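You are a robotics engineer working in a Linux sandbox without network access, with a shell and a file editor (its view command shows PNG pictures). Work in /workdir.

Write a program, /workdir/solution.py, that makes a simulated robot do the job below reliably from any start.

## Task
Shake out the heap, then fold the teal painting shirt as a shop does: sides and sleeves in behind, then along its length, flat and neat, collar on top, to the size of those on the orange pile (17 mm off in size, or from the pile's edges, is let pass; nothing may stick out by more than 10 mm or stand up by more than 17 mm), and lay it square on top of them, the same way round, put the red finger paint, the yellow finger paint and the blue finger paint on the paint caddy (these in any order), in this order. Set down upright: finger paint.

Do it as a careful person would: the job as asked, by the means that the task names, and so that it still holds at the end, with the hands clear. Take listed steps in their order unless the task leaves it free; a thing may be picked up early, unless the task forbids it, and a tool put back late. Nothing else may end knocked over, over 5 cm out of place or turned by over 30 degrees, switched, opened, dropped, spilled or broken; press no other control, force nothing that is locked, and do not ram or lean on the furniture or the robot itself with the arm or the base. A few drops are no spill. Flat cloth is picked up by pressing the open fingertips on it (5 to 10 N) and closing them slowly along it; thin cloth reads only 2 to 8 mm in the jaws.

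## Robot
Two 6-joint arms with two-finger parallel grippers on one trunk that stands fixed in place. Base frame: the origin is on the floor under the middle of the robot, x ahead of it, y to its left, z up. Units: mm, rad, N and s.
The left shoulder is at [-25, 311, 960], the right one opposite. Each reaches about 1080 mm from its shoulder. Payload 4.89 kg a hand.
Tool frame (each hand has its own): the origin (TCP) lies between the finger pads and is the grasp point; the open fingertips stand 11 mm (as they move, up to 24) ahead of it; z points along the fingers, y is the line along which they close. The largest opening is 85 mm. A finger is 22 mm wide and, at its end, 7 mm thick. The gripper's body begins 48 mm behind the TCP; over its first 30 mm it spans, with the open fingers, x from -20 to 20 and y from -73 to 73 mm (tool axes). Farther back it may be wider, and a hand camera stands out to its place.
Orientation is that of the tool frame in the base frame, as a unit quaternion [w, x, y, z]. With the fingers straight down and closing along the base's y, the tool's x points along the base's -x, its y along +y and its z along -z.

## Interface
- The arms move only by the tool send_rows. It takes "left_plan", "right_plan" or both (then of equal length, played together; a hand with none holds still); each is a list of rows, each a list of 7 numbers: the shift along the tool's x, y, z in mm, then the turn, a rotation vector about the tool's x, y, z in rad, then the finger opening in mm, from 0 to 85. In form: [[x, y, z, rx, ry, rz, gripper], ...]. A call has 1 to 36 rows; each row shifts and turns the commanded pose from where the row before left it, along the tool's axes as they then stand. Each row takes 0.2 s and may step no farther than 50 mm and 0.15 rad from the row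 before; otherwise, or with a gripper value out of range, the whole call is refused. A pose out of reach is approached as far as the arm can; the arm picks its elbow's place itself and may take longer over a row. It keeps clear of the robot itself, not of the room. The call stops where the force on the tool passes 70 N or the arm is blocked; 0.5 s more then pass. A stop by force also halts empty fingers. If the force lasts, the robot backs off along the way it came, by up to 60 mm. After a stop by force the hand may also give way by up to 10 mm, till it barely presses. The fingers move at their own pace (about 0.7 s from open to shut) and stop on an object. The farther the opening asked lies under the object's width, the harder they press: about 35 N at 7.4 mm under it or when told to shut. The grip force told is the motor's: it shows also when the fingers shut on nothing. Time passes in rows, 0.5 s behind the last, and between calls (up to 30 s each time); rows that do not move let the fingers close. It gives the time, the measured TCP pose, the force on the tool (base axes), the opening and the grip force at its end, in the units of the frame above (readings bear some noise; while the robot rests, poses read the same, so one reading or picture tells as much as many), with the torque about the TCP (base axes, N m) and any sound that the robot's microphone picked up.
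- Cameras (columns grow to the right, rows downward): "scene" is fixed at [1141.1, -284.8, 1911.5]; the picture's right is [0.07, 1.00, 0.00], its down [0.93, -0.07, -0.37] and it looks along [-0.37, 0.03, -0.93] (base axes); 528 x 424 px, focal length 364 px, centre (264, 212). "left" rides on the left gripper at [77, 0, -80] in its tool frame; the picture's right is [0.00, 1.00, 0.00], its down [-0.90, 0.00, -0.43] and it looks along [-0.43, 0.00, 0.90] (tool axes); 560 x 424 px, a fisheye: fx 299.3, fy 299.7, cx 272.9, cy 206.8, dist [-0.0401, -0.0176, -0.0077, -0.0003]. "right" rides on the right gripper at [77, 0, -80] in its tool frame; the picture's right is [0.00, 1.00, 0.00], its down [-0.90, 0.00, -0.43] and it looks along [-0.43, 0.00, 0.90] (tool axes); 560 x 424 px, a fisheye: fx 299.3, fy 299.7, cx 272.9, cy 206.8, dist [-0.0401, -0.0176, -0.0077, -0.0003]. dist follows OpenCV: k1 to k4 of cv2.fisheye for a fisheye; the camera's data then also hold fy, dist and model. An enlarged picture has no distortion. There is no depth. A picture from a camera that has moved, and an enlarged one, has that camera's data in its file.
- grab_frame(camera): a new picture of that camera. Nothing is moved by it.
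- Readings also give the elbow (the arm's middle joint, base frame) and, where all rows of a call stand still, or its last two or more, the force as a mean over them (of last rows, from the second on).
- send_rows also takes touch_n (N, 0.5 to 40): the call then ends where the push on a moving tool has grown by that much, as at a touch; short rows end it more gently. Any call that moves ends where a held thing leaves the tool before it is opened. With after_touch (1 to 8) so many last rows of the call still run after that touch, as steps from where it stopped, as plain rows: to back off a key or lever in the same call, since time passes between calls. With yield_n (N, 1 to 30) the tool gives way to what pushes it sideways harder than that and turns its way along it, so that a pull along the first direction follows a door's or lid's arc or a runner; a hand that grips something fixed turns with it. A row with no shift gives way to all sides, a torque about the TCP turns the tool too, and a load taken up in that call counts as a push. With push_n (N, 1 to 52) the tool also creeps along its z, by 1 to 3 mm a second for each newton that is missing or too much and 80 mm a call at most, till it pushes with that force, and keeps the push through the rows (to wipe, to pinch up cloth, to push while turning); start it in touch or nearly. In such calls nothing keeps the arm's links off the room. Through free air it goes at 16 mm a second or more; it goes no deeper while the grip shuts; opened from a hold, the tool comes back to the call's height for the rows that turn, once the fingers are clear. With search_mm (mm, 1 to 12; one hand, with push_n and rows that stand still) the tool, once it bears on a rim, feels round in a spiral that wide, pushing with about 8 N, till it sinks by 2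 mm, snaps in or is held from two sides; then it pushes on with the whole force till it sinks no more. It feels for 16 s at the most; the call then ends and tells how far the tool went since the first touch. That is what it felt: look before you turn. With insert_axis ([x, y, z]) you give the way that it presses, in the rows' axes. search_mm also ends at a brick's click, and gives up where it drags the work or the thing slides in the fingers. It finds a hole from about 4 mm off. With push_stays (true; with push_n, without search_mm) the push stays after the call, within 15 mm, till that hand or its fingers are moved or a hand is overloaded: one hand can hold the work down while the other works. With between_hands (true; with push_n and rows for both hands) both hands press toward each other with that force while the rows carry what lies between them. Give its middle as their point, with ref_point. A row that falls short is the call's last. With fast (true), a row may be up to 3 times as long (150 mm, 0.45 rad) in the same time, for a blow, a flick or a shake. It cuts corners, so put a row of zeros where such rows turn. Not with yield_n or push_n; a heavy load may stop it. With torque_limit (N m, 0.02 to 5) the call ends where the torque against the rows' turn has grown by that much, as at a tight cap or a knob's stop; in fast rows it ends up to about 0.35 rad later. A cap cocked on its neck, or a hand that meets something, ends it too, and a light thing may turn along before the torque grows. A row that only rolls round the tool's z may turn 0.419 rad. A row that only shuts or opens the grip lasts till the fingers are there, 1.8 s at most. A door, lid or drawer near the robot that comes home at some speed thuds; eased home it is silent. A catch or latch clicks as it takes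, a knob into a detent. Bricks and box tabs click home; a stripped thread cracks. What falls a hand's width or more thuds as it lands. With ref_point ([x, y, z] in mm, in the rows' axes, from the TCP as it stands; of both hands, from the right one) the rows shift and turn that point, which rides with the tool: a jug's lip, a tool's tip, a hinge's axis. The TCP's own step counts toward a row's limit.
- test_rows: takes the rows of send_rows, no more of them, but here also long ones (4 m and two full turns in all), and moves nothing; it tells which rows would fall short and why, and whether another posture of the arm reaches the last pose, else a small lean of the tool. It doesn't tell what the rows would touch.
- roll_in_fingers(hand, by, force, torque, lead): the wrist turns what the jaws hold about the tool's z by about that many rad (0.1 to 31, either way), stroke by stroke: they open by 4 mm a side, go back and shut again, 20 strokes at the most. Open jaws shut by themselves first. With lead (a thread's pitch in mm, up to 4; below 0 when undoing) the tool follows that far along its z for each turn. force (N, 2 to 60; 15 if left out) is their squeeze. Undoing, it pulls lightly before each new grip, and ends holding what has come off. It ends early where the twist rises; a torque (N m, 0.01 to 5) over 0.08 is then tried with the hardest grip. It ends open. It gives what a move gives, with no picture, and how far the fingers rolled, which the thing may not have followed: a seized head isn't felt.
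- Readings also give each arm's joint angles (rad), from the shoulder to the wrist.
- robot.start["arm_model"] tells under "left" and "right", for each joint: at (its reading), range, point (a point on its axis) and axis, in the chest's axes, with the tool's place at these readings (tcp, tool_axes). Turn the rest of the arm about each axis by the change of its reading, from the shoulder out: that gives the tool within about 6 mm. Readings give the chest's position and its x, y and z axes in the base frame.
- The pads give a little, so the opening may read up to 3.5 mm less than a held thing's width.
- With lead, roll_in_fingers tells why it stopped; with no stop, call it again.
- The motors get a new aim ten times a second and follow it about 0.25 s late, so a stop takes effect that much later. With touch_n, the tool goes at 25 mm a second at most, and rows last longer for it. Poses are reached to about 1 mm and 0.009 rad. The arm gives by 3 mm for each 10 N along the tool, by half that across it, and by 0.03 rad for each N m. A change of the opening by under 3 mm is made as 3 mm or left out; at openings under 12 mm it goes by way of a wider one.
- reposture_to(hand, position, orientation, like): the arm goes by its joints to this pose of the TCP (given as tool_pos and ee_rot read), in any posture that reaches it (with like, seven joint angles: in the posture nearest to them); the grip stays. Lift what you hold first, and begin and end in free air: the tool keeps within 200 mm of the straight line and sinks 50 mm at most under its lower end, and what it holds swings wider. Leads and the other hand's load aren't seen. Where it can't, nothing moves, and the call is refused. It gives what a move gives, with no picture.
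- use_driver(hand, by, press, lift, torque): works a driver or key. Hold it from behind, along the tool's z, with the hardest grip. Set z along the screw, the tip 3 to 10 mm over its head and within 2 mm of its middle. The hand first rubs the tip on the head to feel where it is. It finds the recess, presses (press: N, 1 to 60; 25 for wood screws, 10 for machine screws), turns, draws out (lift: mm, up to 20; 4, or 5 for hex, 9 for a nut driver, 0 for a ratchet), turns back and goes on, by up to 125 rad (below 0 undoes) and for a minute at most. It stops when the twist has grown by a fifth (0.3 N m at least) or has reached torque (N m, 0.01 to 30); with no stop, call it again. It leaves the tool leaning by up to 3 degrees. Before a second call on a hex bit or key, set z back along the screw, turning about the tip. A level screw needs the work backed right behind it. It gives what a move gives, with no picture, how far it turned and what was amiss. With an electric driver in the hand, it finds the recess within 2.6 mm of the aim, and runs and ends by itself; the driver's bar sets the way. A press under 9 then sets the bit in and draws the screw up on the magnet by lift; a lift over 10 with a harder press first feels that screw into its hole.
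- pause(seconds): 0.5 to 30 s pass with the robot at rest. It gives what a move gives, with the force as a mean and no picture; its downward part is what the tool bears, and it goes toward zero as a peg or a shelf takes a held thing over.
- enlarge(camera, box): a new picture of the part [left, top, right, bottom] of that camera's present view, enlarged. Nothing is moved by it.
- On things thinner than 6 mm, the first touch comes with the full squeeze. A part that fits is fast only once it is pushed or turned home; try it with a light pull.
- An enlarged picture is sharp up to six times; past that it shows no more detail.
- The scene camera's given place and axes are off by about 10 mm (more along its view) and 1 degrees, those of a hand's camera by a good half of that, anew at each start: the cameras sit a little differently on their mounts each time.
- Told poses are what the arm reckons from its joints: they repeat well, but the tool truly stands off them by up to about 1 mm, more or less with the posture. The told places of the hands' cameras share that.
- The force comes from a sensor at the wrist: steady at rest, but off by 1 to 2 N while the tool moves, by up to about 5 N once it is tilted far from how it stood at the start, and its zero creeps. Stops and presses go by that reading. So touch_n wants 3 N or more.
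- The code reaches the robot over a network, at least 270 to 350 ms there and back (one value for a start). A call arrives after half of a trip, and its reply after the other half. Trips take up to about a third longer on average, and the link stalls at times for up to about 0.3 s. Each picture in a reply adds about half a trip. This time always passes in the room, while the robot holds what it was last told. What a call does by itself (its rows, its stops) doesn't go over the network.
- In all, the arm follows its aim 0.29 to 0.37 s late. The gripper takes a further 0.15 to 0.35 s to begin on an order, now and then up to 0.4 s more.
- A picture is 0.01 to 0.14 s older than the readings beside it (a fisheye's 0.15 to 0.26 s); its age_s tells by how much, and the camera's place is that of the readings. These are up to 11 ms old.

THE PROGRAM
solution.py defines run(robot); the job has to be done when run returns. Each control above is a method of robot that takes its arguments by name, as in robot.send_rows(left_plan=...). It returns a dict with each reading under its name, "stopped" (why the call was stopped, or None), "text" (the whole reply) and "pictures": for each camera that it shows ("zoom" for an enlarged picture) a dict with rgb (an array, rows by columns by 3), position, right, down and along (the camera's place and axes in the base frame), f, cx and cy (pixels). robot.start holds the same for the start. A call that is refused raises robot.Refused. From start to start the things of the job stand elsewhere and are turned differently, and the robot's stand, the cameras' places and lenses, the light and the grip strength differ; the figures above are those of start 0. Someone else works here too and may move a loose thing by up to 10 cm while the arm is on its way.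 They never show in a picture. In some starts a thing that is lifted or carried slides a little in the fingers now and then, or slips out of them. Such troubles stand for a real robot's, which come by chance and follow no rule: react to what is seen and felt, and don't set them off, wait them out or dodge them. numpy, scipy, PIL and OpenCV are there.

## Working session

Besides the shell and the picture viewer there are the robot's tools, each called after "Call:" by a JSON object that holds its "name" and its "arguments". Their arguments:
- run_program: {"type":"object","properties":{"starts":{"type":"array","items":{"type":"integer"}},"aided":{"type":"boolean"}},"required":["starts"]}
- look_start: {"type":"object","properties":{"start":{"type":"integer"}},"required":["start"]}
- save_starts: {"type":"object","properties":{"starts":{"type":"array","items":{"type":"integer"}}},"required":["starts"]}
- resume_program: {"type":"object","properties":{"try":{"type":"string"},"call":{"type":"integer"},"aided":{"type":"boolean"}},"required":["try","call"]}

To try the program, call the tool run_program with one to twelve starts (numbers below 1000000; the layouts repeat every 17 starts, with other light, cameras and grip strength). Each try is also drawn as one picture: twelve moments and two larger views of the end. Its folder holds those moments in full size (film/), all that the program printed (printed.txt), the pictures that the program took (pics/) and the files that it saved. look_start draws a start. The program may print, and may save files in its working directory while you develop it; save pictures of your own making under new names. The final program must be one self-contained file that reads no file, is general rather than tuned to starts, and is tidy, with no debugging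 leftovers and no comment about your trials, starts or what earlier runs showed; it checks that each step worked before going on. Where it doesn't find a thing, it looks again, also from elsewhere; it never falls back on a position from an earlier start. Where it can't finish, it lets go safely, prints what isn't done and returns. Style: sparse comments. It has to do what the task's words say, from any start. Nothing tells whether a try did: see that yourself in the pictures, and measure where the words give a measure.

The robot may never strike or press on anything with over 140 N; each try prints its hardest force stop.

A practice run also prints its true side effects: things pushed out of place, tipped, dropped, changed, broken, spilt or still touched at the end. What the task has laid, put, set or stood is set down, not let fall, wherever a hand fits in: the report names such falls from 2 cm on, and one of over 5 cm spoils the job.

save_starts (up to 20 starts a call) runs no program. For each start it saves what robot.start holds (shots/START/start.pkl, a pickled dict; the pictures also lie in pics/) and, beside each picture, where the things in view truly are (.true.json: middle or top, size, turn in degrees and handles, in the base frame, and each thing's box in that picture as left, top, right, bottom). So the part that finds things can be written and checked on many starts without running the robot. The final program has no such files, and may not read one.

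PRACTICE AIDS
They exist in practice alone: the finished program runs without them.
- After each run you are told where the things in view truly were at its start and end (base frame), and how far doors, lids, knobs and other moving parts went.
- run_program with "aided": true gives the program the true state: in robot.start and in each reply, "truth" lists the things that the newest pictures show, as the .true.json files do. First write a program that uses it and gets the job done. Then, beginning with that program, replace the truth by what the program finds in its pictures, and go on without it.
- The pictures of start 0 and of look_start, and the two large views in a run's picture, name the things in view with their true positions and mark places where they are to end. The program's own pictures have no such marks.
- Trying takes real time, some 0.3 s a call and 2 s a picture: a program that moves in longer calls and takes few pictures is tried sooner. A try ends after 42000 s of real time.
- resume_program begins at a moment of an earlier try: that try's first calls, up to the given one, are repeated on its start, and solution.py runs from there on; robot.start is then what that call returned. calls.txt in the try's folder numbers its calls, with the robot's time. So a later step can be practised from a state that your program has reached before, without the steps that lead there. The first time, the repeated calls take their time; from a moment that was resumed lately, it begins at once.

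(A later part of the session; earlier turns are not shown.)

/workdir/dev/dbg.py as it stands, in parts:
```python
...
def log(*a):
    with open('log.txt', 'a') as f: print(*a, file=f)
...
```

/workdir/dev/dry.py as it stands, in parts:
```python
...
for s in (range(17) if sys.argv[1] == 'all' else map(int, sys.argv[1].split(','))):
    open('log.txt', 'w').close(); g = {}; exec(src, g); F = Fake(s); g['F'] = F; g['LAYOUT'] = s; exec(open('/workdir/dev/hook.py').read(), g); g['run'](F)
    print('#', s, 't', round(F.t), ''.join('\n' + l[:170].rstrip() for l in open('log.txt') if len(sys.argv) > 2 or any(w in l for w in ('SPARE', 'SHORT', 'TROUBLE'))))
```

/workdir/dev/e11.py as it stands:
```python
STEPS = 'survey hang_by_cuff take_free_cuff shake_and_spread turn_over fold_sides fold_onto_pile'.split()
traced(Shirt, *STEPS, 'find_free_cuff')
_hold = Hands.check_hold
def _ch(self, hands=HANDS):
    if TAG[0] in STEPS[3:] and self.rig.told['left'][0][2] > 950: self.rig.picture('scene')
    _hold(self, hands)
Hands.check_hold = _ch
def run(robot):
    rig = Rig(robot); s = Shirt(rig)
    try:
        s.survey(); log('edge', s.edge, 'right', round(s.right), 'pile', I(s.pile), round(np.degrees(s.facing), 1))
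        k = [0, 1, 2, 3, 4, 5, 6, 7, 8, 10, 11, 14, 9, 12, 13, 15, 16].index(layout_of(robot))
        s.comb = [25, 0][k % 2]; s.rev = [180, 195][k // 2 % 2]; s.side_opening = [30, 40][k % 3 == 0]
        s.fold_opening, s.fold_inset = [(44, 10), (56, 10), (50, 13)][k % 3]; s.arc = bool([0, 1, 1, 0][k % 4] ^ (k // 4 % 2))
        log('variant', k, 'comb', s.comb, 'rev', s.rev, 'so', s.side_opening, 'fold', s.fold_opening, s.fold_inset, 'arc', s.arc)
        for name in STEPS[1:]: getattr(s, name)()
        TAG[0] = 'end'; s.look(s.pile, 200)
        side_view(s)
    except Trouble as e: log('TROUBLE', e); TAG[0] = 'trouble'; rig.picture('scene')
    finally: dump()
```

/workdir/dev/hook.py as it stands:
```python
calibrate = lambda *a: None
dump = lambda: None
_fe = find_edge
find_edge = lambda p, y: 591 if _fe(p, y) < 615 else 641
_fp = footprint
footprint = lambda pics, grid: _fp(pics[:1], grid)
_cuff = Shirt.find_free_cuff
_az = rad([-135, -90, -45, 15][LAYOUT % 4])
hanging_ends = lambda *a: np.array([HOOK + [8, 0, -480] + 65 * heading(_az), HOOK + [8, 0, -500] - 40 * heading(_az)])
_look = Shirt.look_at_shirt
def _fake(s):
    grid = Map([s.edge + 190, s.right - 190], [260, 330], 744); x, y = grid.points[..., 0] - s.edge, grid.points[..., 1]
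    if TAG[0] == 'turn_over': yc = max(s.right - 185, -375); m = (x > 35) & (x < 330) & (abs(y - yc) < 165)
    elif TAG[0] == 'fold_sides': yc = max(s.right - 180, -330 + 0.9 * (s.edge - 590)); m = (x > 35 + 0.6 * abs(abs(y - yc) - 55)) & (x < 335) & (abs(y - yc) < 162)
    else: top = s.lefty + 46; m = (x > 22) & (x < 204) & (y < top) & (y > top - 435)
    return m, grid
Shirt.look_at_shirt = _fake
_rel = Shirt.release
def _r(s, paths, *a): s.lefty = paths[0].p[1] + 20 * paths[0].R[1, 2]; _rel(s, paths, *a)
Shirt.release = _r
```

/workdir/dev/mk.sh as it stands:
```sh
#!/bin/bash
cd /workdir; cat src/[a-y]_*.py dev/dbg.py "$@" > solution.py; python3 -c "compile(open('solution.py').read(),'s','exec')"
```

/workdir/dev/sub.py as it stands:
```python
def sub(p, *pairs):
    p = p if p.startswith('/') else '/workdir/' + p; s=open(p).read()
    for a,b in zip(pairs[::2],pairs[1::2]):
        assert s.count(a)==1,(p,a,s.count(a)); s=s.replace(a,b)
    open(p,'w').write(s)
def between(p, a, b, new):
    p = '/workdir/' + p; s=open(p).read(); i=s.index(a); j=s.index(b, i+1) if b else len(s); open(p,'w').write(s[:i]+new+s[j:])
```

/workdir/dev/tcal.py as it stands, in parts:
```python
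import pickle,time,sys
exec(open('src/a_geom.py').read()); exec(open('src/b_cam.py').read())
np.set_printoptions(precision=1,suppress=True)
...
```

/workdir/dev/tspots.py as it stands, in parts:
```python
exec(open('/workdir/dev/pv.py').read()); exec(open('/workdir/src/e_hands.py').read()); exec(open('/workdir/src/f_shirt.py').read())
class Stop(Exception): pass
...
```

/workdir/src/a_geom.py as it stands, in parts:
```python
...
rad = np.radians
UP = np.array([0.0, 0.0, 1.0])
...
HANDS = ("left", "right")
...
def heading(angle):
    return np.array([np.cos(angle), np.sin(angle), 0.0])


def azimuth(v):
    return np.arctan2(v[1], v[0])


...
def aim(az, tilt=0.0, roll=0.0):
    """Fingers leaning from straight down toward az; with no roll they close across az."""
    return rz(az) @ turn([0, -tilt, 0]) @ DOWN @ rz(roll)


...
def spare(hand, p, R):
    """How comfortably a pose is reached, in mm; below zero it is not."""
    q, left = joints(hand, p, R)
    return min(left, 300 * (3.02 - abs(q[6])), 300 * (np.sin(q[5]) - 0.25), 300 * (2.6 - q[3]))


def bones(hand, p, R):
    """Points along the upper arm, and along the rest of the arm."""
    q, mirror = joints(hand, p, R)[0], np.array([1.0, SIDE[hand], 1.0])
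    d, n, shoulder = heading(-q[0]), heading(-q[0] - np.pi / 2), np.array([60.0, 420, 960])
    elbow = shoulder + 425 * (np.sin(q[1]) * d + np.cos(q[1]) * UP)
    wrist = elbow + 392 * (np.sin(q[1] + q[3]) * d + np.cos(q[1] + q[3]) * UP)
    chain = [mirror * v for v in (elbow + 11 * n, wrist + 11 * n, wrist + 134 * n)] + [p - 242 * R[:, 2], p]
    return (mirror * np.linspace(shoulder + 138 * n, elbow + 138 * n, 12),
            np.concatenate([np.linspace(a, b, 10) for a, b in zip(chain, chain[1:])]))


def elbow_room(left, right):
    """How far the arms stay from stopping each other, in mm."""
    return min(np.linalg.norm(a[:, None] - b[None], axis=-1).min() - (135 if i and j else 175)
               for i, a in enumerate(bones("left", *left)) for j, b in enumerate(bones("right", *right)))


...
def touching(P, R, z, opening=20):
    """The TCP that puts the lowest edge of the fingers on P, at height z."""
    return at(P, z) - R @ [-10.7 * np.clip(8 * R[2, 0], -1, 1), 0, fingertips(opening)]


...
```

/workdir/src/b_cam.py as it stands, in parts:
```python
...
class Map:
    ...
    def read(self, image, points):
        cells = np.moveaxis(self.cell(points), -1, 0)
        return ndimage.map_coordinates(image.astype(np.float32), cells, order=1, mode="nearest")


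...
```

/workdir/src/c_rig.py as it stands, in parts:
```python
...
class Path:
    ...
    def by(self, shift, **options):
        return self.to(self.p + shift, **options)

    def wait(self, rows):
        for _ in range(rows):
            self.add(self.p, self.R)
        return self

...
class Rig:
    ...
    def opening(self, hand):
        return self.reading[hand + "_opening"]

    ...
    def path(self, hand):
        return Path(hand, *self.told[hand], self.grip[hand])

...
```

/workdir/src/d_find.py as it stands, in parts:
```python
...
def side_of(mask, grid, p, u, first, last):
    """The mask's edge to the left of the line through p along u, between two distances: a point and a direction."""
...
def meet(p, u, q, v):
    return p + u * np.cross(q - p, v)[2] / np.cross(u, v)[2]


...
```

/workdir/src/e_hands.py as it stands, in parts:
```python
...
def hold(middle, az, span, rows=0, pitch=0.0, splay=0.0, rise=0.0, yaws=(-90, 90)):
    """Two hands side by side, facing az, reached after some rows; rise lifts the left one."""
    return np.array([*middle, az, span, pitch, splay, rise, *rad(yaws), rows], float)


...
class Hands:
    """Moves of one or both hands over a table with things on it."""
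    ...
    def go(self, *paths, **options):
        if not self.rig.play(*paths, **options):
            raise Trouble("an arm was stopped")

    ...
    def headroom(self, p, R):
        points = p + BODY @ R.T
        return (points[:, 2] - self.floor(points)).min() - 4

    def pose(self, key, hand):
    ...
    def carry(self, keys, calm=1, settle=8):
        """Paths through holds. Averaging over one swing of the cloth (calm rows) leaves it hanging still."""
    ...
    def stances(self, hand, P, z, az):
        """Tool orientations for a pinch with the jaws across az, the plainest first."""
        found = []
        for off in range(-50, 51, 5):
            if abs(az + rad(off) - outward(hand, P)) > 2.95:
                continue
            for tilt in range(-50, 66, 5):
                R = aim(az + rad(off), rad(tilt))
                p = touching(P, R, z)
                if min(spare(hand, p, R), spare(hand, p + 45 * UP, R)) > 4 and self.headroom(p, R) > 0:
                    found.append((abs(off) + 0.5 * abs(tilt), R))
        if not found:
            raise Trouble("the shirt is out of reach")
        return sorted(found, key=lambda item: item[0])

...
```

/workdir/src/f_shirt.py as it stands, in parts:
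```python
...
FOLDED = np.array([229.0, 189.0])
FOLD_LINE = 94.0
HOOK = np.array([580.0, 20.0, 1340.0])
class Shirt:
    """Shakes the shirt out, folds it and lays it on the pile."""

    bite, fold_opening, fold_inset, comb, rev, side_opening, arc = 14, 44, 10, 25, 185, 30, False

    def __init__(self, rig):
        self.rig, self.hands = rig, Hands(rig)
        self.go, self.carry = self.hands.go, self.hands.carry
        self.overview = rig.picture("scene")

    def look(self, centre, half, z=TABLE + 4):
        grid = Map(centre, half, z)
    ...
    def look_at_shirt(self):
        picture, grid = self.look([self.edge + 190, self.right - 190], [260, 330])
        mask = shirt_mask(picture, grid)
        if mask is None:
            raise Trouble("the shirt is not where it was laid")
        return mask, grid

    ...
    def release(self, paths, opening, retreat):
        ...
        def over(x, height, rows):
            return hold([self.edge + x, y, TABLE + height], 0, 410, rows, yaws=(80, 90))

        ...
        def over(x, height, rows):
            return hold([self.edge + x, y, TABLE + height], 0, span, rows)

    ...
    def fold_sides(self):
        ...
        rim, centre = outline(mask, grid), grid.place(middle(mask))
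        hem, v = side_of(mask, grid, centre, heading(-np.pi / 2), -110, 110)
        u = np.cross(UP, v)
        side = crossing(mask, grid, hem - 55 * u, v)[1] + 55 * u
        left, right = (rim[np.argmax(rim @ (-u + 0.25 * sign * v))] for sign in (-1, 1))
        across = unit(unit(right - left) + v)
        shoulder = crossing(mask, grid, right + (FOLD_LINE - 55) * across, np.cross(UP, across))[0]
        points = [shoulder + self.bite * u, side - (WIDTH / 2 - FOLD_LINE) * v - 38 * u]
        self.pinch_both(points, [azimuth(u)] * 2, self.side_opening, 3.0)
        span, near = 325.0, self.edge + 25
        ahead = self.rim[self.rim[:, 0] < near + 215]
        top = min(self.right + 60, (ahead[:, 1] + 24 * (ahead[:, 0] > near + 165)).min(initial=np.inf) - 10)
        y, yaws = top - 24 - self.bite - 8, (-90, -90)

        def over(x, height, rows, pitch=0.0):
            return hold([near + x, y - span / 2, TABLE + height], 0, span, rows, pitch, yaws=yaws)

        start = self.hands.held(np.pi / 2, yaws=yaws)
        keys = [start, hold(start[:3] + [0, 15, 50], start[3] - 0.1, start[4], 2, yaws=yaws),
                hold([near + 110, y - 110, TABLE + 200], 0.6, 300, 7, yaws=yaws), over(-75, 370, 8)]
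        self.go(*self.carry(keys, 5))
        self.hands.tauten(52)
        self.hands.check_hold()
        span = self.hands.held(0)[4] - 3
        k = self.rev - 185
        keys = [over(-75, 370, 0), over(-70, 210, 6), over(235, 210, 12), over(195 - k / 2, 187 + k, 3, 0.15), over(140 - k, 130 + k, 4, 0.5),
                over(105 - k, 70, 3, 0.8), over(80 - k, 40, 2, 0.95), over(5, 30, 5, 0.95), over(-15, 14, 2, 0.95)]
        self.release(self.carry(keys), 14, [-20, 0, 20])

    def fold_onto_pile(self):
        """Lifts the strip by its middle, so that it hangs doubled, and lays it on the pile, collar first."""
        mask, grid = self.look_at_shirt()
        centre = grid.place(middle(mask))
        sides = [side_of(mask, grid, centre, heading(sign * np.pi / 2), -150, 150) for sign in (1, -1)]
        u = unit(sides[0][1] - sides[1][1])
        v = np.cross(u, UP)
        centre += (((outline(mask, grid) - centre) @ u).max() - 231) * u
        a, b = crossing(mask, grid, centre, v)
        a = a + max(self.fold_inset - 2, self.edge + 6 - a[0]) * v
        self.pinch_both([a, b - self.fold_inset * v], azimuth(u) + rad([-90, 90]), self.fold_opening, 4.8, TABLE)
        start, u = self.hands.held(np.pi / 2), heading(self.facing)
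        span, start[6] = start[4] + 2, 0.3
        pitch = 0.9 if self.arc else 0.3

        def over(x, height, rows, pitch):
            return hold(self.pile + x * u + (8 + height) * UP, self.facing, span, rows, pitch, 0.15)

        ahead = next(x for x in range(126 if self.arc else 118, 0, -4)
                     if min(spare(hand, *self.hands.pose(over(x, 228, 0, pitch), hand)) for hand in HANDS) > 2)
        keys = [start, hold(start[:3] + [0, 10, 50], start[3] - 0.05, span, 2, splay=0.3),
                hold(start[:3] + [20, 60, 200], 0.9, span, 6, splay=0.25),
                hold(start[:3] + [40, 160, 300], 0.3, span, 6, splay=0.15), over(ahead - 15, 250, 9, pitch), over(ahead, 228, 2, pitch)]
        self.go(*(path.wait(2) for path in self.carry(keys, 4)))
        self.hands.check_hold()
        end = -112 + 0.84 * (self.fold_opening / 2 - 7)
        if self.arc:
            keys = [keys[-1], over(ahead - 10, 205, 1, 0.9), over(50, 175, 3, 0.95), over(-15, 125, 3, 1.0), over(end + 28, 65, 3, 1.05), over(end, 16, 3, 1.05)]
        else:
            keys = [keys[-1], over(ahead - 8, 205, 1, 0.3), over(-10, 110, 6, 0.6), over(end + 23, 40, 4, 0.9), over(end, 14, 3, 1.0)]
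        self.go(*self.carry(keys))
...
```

View /workdir/pics/st.png

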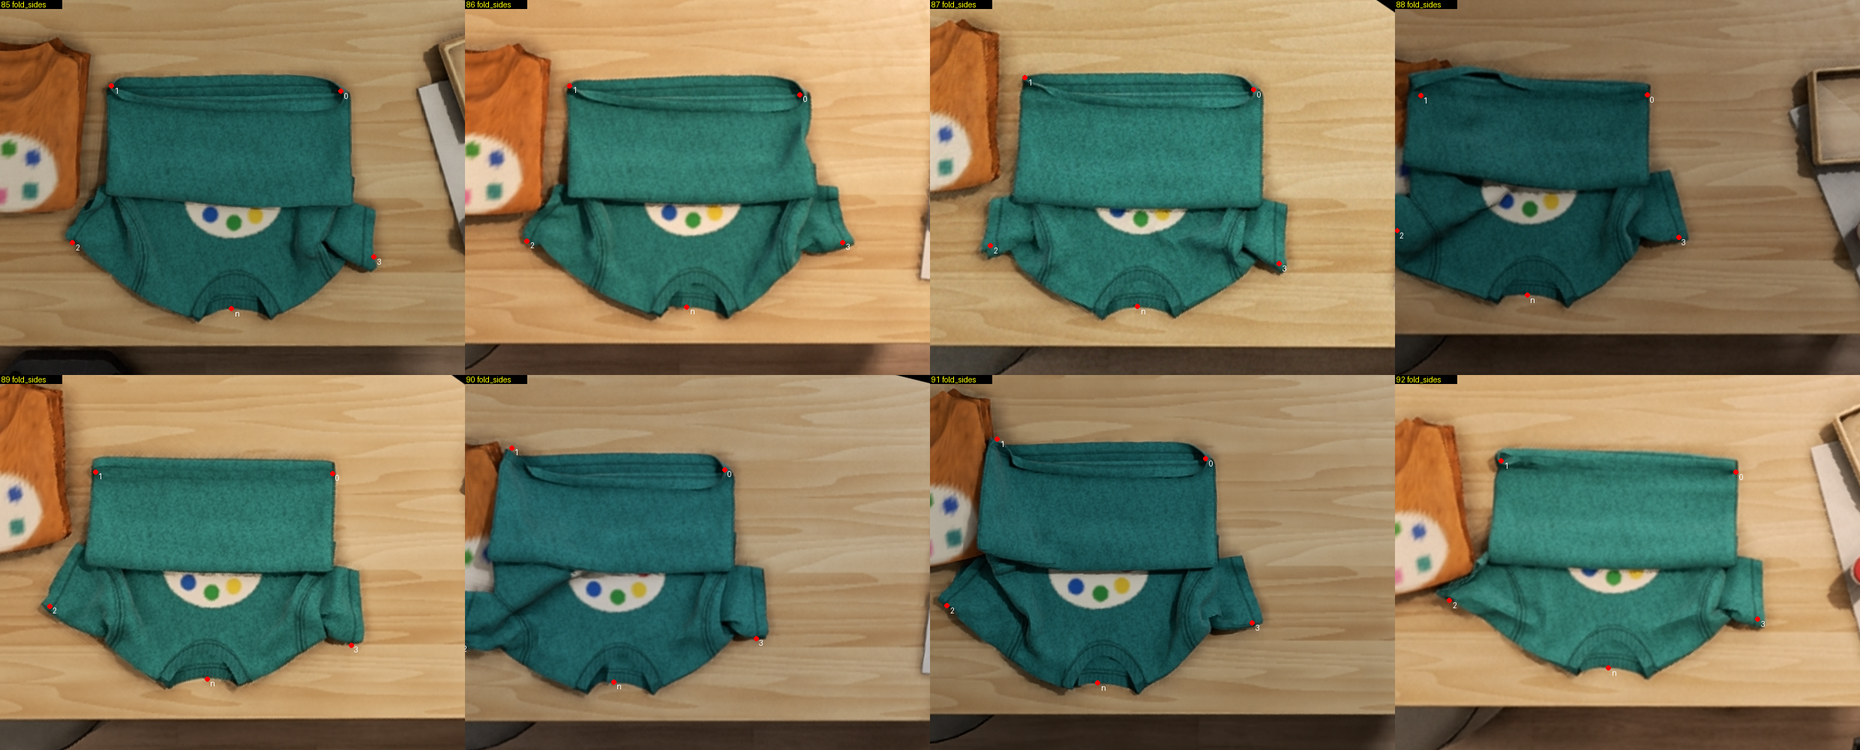

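```bash
cd /workdir && cat > /tmp/ed.py <<'EOF'
exec(open('/workdir/dev/sub.py').read())
sub('src/a_geom.py', "+ [p - 242 * R[:, 2], p]", "+ [p - 242 * R[:, 2], p - 120 * R[:, 2]]")
sub('src/e_hands.py', "found.append((abs(off) + 0.5 * abs(tilt), R))", "found.append((abs(off) + 0.4 * abs(tilt) + tilt ** 2 / 400, R))")
sub('src/f_shirt.py', "FOLD_LINE = 94.0", "FOLD_LINE = 90.0\nSTRIP = 174.0",
 "bite, fold_opening, fold_inset, comb, rev, side_opening, arc = 14, 44, 10, 25, 185, 30, False", "bite, fold_opening, fold_inset, comb, arc = 14, 54, 28, 25, False",
 "[azimuth(u)] * 2, self.side_opening, 3.0)", "[azimuth(u)] * 2, 30, 3.0)",
 "span, near = 325.0, self.edge + 25", "span, near = 325.0, self.edge + 25",
 "ahead = self.rim[self.rim[:, 0] < near + 215]", "ahead = self.rim[self.rim[:, 0] < near + 200]",
 "(ahead[:, 0] > near + 165)", "(ahead[:, 0] > near + 155)")
between('src/f_shirt.py', "        k = self.rev - 185", "    def fold_onto_pile", '''        keys = [over(-75, 370, 0), over(-70, 210, 6), over(188, 210, 10), over(168, 175, 3, 0.15), over(135, 120, 4, 0.5),
                over(105, 70, 3, 0.8), over(80, 40, 2, 0.95), over(38, 22, 3, 0.95)]
        self.go(*(path.wait(2) for path in self.carry(keys)))
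        self.narrow_to_size()
        self.release([path.by(-8 * UP) for path in self.hands.paths()], 14, [-20, 0, 20])

    def narrow_to_size(self):
        """Drawing the held edge back rolls the far fold: the strip widens by half the way drawn."""
        for _ in range(3):
            mask, grid = self.look_at_shirt()
            paths = self.hands.paths()
            held = [path.p + 20 * path.R[:, 2] for path in paths]
            far, along = side_of(mask, grid, held[0], heading(-np.pi / 2), 20, 330)
            widths = np.array([meet(far, along, P, heading(0))[0] - P[0] + 7 for P in held])
            pulls = np.clip(2 * (STRIP - widths), 0, [max(0.0, P[0] - self.edge - 6) for P in held])
            log('  widths', widths.round(), 'pulls', pulls.round())
            if pulls.max() < 8:
                break
            self.go(*(path.by([-pull, 0, 0], rows=4).wait(2) for path, pull in zip(paths, pulls)))

''')
sub('src/f_shirt.py', "a = a + max(self.fold_inset - 2, self.edge + 6 - a[0]) * v", "a = a + (self.fold_inset - 1) * v",
 "span, start[6] = start[4] + 2, 0.3", "span, start[6] = start[4] + 2, 0.15",
 "span, 2, splay=0.3)", "span, 2, splay=0.15)", "0.9, span, 6, splay=0.25)", "0.9, span, 6, splay=0.18)",
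 "0.3, span, 6, splay=0.15)", "0.3, span, 6, splay=0.2)", "span, rows, pitch, 0.15)", "span, rows, pitch, 0.2)")
between('dev/e11.py', "        s.comb =", "        for name in STEPS", '''        s.comb = [25, 0][k // 3 % 2]; s.fold_inset = [20, 28, 36][k % 3]; s.fold_opening = [50, 58][k % 2]; s.arc = bool([0, 1, 1, 0][k % 4] ^ (k // 4 % 2))
        log('variant', k, 'comb', s.comb, 'fold', s.fold_opening, s.fold_inset, 'arc', s.arc)
''')
sub('dev/hook.py', "    else: top = s.lefty + 46; m = (x > 22) & (x < 204) & (y < top) & (y > top - 435)",
"    else: top = s.lefty + 46; m = (x > 22) & (x < 196) & (y < top) & (y > top - 435)\n    if TAG[0] == 'fold_sides' and s.rig.opening('left') < 10: m = (x > 60) & (x < 210) & (y < s.right + 60) & (y > s.right - 400)")
EOF
python3 /tmp/ed.py && dev/mk.sh dev/e11.py && time python3 dev/dry.py all
```

```text
# 0 t 159 
   SPARE gap fold_onto_pile -6 6 / 30 [653, -285, 903] [768, -333, 903]
# 1 t 158 
   SPARE gap fold_onto_pile -6 5 / 30 [706, -62, 878] [809, -95, 878]
# 2 t 157 
   SPARE gap fold_onto_pile -19 6 / 30 [668, -95, 903] [753, -132, 903]
# 3 t 158 
# 4 t 159 
   SPARE gap fold_onto_pile -7 5 / 30 [656, -82, 878] [759, -115, 878]
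# 5 t 125 
TROUBLE the shirt is out of reach
# 6 t 156 
# 7 t 157 
   SPARE gap fold_onto_pile -8 5 / 30 [706, -77, 878] [809, -110, 878]
# 8 t 161 
   SPARE gap fold_onto_pile -34 6 / 30 [668, -236, 903] [753, -272, 903]
# 9 t 158 
   SPARE gap fold_onto_pile -8 6 / 30 [654, -243, 903] [768, -291, 903]
# 10 t 157 
   SPARE gap fold_onto_pile -5 4 / 30 [694, -181, 853] [815, -205, 853]
# 11 t 157 
# 12 t 158 
   SPARE gap fold_onto_pile -2 6 / 30 [658, -311, 902] [760, -354, 903]
# 13 t 158 
   SPARE gap fold_onto_pile -16 6 / 30 [718, -53, 903] [803, -90, 903]
# 14 t 157 
   SPARE gap fold_onto_pile -27 6 / 30 [668, -178, 903] [753, -214, 903]
# 15 t 157 
   SPARE gap fold_onto_pile -3 4 / 30 [694, -151, 853] [815, -175, 853]
# 16 t 159 
   SPARE gap fold_onto_pile -4 5 / 30 [706, -35, 878] [809, -68, 878]
real	0m23.663s
user	0m23.405s
sys	0m0.544s
```

```bash
cd /workdir && cat > /tmp/t.py <<'EOF'
import glob
exec(''.join(open(f).read() for f in sorted(glob.glob('/workdir/src/[a-e]_*.py'))))
H = Hands(None); H.edge = 590
def near(l, r):
    A = np.concatenate(bones('left', *l)); B = np.concatenate(bones('right', *r)); d = np.linalg.norm(A[:, None] - B[None], axis=-1)
    i, j = np.unravel_index(d.argmin(), d.shape); N = ['up'] * 12 + ['fore'] * 10 + ['w1'] * 10 + ['w2'] * 10 + ['tool'] * 10
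    return f"{elbow_room(l, r):4.0f} {N[i]}/{N[j]}"
for y in (-80, -260, -380):
  for az, z in ((1.57, 760), (1.3, 860), (1.0, 940), (0.6, 1000)):
    print(y, az, *[f"| s{s} p{pitch} " + near(*[H.pose(hold([710, y, z], az, 100, 0, pitch, s), h) for h in HANDS]) for s in (0.15, 0.25, 0.35) for pitch in (0, .3)])
EOF
python3 /tmp/t.py
```

```text
-80 1.57 | s0.15 p0  -47 w2/w1 | s0.15 p0.3  -52 w2/w1 | s0.25 p0    5 tool/w1 | s0.25 p0.3    1 tool/w1 | s0.35 p0   55 tool/w1 | s0.35 p0.3   52 tool/w1
-80 1.3 | s0.15 p0  -31 w2/w1 | s0.15 p0.3  -39 w2/w1 | s0.25 p0   17 tool/w1 | s0.25 p0.3    9 tool/w1 | s0.35 p0   61 tool/tool | s0.35 p0.3   57 tool/w1
-80 1.0 | s0.15 p0   -6 w2/w1 | s0.15 p0.3  -14 w2/w1 | s0.25 p0   34 tool/tool | s0.25 p0.3   29 tool/w1 | s0.35 p0   61 tool/tool | s0.35 p0.3   61 tool/tool
-80 0.6 | s0.15 p0    7 tool/tool | s0.15 p0.3    7 tool/tool | s0.25 p0   34 tool/tool | s0.25 p0.3   34 tool/tool | s0.35 p0   61 tool/tool | s0.35 p0.3   61 tool/tool
-260 1.57 | s0.15 p0  -54 w2/w1 | s0.15 p0.3  -15 tool/w1 | s0.25 p0   -0 tool/w1 | s0.25 p0.3   23 tool/w1 | s0.35 p0   38 w2/fore | s0.35 p0.3   37 w2/fore
-260 1.3 | s0.15 p0  -47 w2/w1 | s0.15 p0.3  -27 w2/w1 | s0.25 p0    5 tool/w1 | s0.25 p0.3    4 tool/w1 | s0.35 p0   55 tool/w1 | s0.35 p0.3   51 tool/w1
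-260 1.0 | s0.15 p0  -28 w2/w1 | s0.15 p0.3  -25 w2/w1 | s0.25 p0   19 tool/w1 | s0.25 p0.3   10 tool/w1 | s0.35 p0   61 tool/tool | s0.35 p0.3   58 tool/w1
-260 0.6 | s0.15 p0   11 tool/w1 | s0.15 p0.3   -1 w2/w1 | s0.25 p0   34 tool/tool | s0.25 p0.3   34 tool/tool | s0.35 p0   61 tool/tool | s0.35 p0.3   61 tool/tool
-380 1.57 | s0.15 p0   17 tool/w1 | s0.15 p0.3   67 tool/w1 | s0.25 p0   57 tool/w1 | s0.25 p0.3   91 tool/tool | s0.35 p0   69 w2/fore | s0.35 p0.3   73 w2/fore
-380 1.3 | s0.15 p0   18 tool/w1 | s0.15 p0.3   55 tool/w1 | s0.25 p0   51 tool/w1 | s0.25 p0.3   66 tool/tool | s0.35 p0   58 w2/fore | s0.35 p0.3   46 w2/up
-380 1.0 | s0.15 p0   31 tool/w1 | s0.15 p0.3   50 tool/w1 | s0.25 p0   58 tool/w1 | s0.25 p0.3   71 tool/w1 | s0.35 p0   68 tool/tool | s0.35 p0.3   55 tool/tool
-380 0.6 | s0.15 p0   53 tool/tool | s0.15 p0.3   45 tool/w1 | s0.25 p0   66 tool/tool | s0.25 p0.3   64 tool/tool | s0.35 p0   81 tool/tool | s0.35 p0.3   78 tool/tool
```

```bash
cd /workdir && cat > /tmp/t.py <<'EOF'
import glob
exec(''.join(open(f).read() for f in sorted(glob.glob('/workdir/src/[a-e]_*.py'))))
H = Hands(None); H.edge = 591
for off in (0, -10, -20, -30, -45):
    out = []
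    for tilt in (0, 15, 30, 45, 55, 65):
        R = aim(rad(off), rad(tilt))
        y = next((y for y in range(-600, 0, 3) if min(spare('left', touching([635, y], R, z), R) for z in (740, 785)) > 4), None)
        out.append(f"t{tilt}: {y} h{H.headroom(touching([635, y], R, 740), R):.0f}")
    print(off, *out)
EOF
python3 /tmp/t.py; for r in runs/018_*; do echo -n "$r "; grep -h "^edge" $r/log.txt | tr '\n' ' '; grep -A1 "== fold_onto" $r/log.txt >/dev/null; sed -n '/== fold_onto/,$p' $r/log.txt | grep spots; done
```

```text
0 t0: -294 h40 t15: -339 h41 t30: -375 h39 t45: -396 h35 t55: -396 h30 t65: -381 h24
-10 t0: -294 h40 t15: -348 h41 t30: -393 h39 t45: -417 h35 t55: -420 h28 t65: -408 h24
-20 t0: -294 h40 t15: -354 h41 t30: -408 h39 t45: -438 h35 t55: -444 h28 t65: -435 h16
-30 t0: -294 h40 t15: -360 h41 t30: -420 h39 t45: -456 h35 t55: -465 h28 t65: -459 h16
-45 t0: -294 h40 t15: -366 h41 t30: -432 h39 t45: -474 h35 t55: -486 h28 t65: -486 h16
runs/018_start85 edge 591.0 right -140 pile [891, -36, 774] -0.3   spots ('left', [600, -349, 744], 'az', 0, 'tilt', 25) ('right', [798, -349, 744], 'az', -200, 'tilt', 0)
runs/018_start86 edge 640.0 right 99 pile [926, 200, 774] 0.2   spots ('left', [654, -138, 744], 'az', 1, 'tilt', 5) ('right', [828, -136, 744], 'az', -184, 'tilt', 15)
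runs/018_start87 edge 590.0 right 73 pile [908, 174, 774] 4.6   spots ('left', [605, -157, 744], 'az', 0, 'tilt', 5) ('right', [779, -158, 744], 'az', -185, 'tilt', 15)
runs/018_start88 edge 641.0 right -209 pile [902, -95, 774] -8.0   spots ('left', [652, -430, 744], 'az', -25, 'tilt', 40) ('right', [846, -429, 744], 'az', -205, 'tilt', 0)
runs/018_start89 edge 592.0 right 76 pile [926, 183, 774] 7.9   spots ('left', [602, -165, 744], 'az', 3, 'tilt', 0) ('right', [784, -156, 744], 'az', -182, 'tilt', 15)
runs/018_start90 edge 590.0 right -256 pile [836, -129, 774] 27.9   spots ('left', [610, -495, 744], 'az', -45, 'tilt', 50) ('right', [782, -494, 744], 'az', -210, 'tilt', 0)
runs/018_start91 edge 590.0 right -215 pile [897, -109, 774] 10.4   spots ('left', [599, -432, 744], 'az', -10, 'tilt', 40) ('right', [798, -432, 744], 'az', -205, 'tilt', 0)
runs/018_start92 edge 640.0 right 94 pile [902, 206, 774] 13.3   spots ('left', [650, -154, 744], 'az', 0, 'tilt', 0) ('right', [841, -153, 744], 'az', -185, 'tilt', 15)
runs/018_start93 edge 591.0 right -136 pile [874, -13, 774] -11.7   spots ('left', [606, -357, 744], 'az', 1, 'tilt', 25) ('right', [781, -355, 744], 'az', -199, 'tilt', 5)
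runs/018_start95 edge 642.0 right 5 pile [900, 125, 774] -9.8   spots ('left', [652, -210, 744], 'az', 1, 'tilt', 0) ('right', [848, -206, 744], 'az', -189, 'tilt', 15)
runs/018_start96 edge 592.0 right -169 pile [838, -49, 774] -15.1   spots ('left', [609, -367, 744], 'az', 0, 'tilt', 25) ('right', [808, -368, 744], 'az', -200, 'tilt', 5)
runs/018_start99 edge 593.0 right -51 pile [888, 72, 774] -14.8   spots ('left', [607, -240, 744], 'az', 1, 'tilt', 0) ('right', [799, -235, 744], 'az', -189, 'tilt', 15)
```

```bash
cd /workdir && cat > /tmp/ed.py <<'EOF'
exec(open('/workdir/dev/sub.py').read())
between('src/f_shirt.py', "        ahead = self.rim[", "        y, yaws = top", '''        x, y = self.rim[self.rim[:, 0] < near + 195, :2].T
        top = (y + 0.7 * np.maximum(0, x - near - 148)).min(initial=self.right + 60)
''')
sub('src/f_shirt.py', "span, start[6] = start[4] + 2, 0.15", "span, start[6] = start[4] + 2, 0.3",
 "span, 2, splay=0.15)", "span, 2, splay=0.3)", "0.9, span, 6, splay=0.18)", "0.9, span, 6, splay=0.28)")
sub('src/e_hands.py', "for off in range(-50, 51, 5):", "for off in range(-60, 61, 5):")
EOF
python3 /tmp/ed.py && dev/mk.sh dev/e11.py && time python3 dev/dry.py all; python3 dev/dry.py 5,2,3 v | grep -E "^#|spots|widths"
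```

```text
# 0 t 159 
# 1 t 158 
# 2 t 157 
# 3 t 159 
# 4 t 159 
# 5 t 157 
# 6 t 156 
# 7 t 157 
# 8 t 161 
# 9 t 158 
# 10 t 157 
# 11 t 158 
# 12 t 158 
# 13 t 158 
# 14 t 157 
# 15 t 157 
# 16 t 159 
# 5 t 157 
  spots ('left', [814, 58, 742], 'az', 21, 'tilt', 0)
  spots ('left', [641, -224, 744], 'az', -90, 'tilt', 0) ('right', [641, -525, 744], 'az', 90, 'tilt', 0)
  spots ('left', [662, -420, 744], 'az', -20, 'tilt', 45) ('right', [887, -417, 744], 'az', 0, 'tilt', 0)
  widths [154. 154.] pulls [41. 41.]
  widths [194. 194.] pulls [0. 0.]
  spots ('left', [649, -467, 744], 'az', -40, 'tilt', 50) ('right', [750, -467, 744], 'az', -210, 'tilt', 0)
# 2 t 157 
  spots ('left', [777, 337, 742], 'az', 22, 'tilt', 0)
  spots ('left', [641, 22, 744], 'az', -90, 'tilt', 0) ('right', [641, -278, 744], 'az', 90, 'tilt', 0)
  spots ('left', [662, -214, 744], 'az', 0, 'tilt', 5) ('right', [887, -211, 744], 'az', 0, 'tilt', 5)
  widths [154. 153.] pulls [41. 41.]
  widths [194. 195.] pulls [0. 0.]
  spots ('left', [649, -130, 744], 'az', 0, 'tilt', 25) ('right', [750, -130, 744], 'az', -180, 'tilt', 15)
# 3 t 159 
  spots ('left', [932, 118, 742], 'az', 28, 'tilt', 5)
  spots ('left', [691, -225, 744], 'az', -90, 'tilt', 0) ('right', [691, -526, 744], 'az', 90, 'tilt', 0)
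  spots ('left', [712, -375, 744], 'az', -10, 'tilt', 50) ('right', [937, -374, 744], 'az', 0, 'tilt', 5)
  widths [154. 153.] pulls [41. 41.]
  widths [194. 195.] pulls [0. 0.]
  spots ('left', [683, -387, 744], 'az', -10, 'tilt', 45) ('right', [816, -387, 744], 'az', -200, 'tilt', 0)
real	0m25.657s
user	0m25.339s
sys	0m0.611s
```

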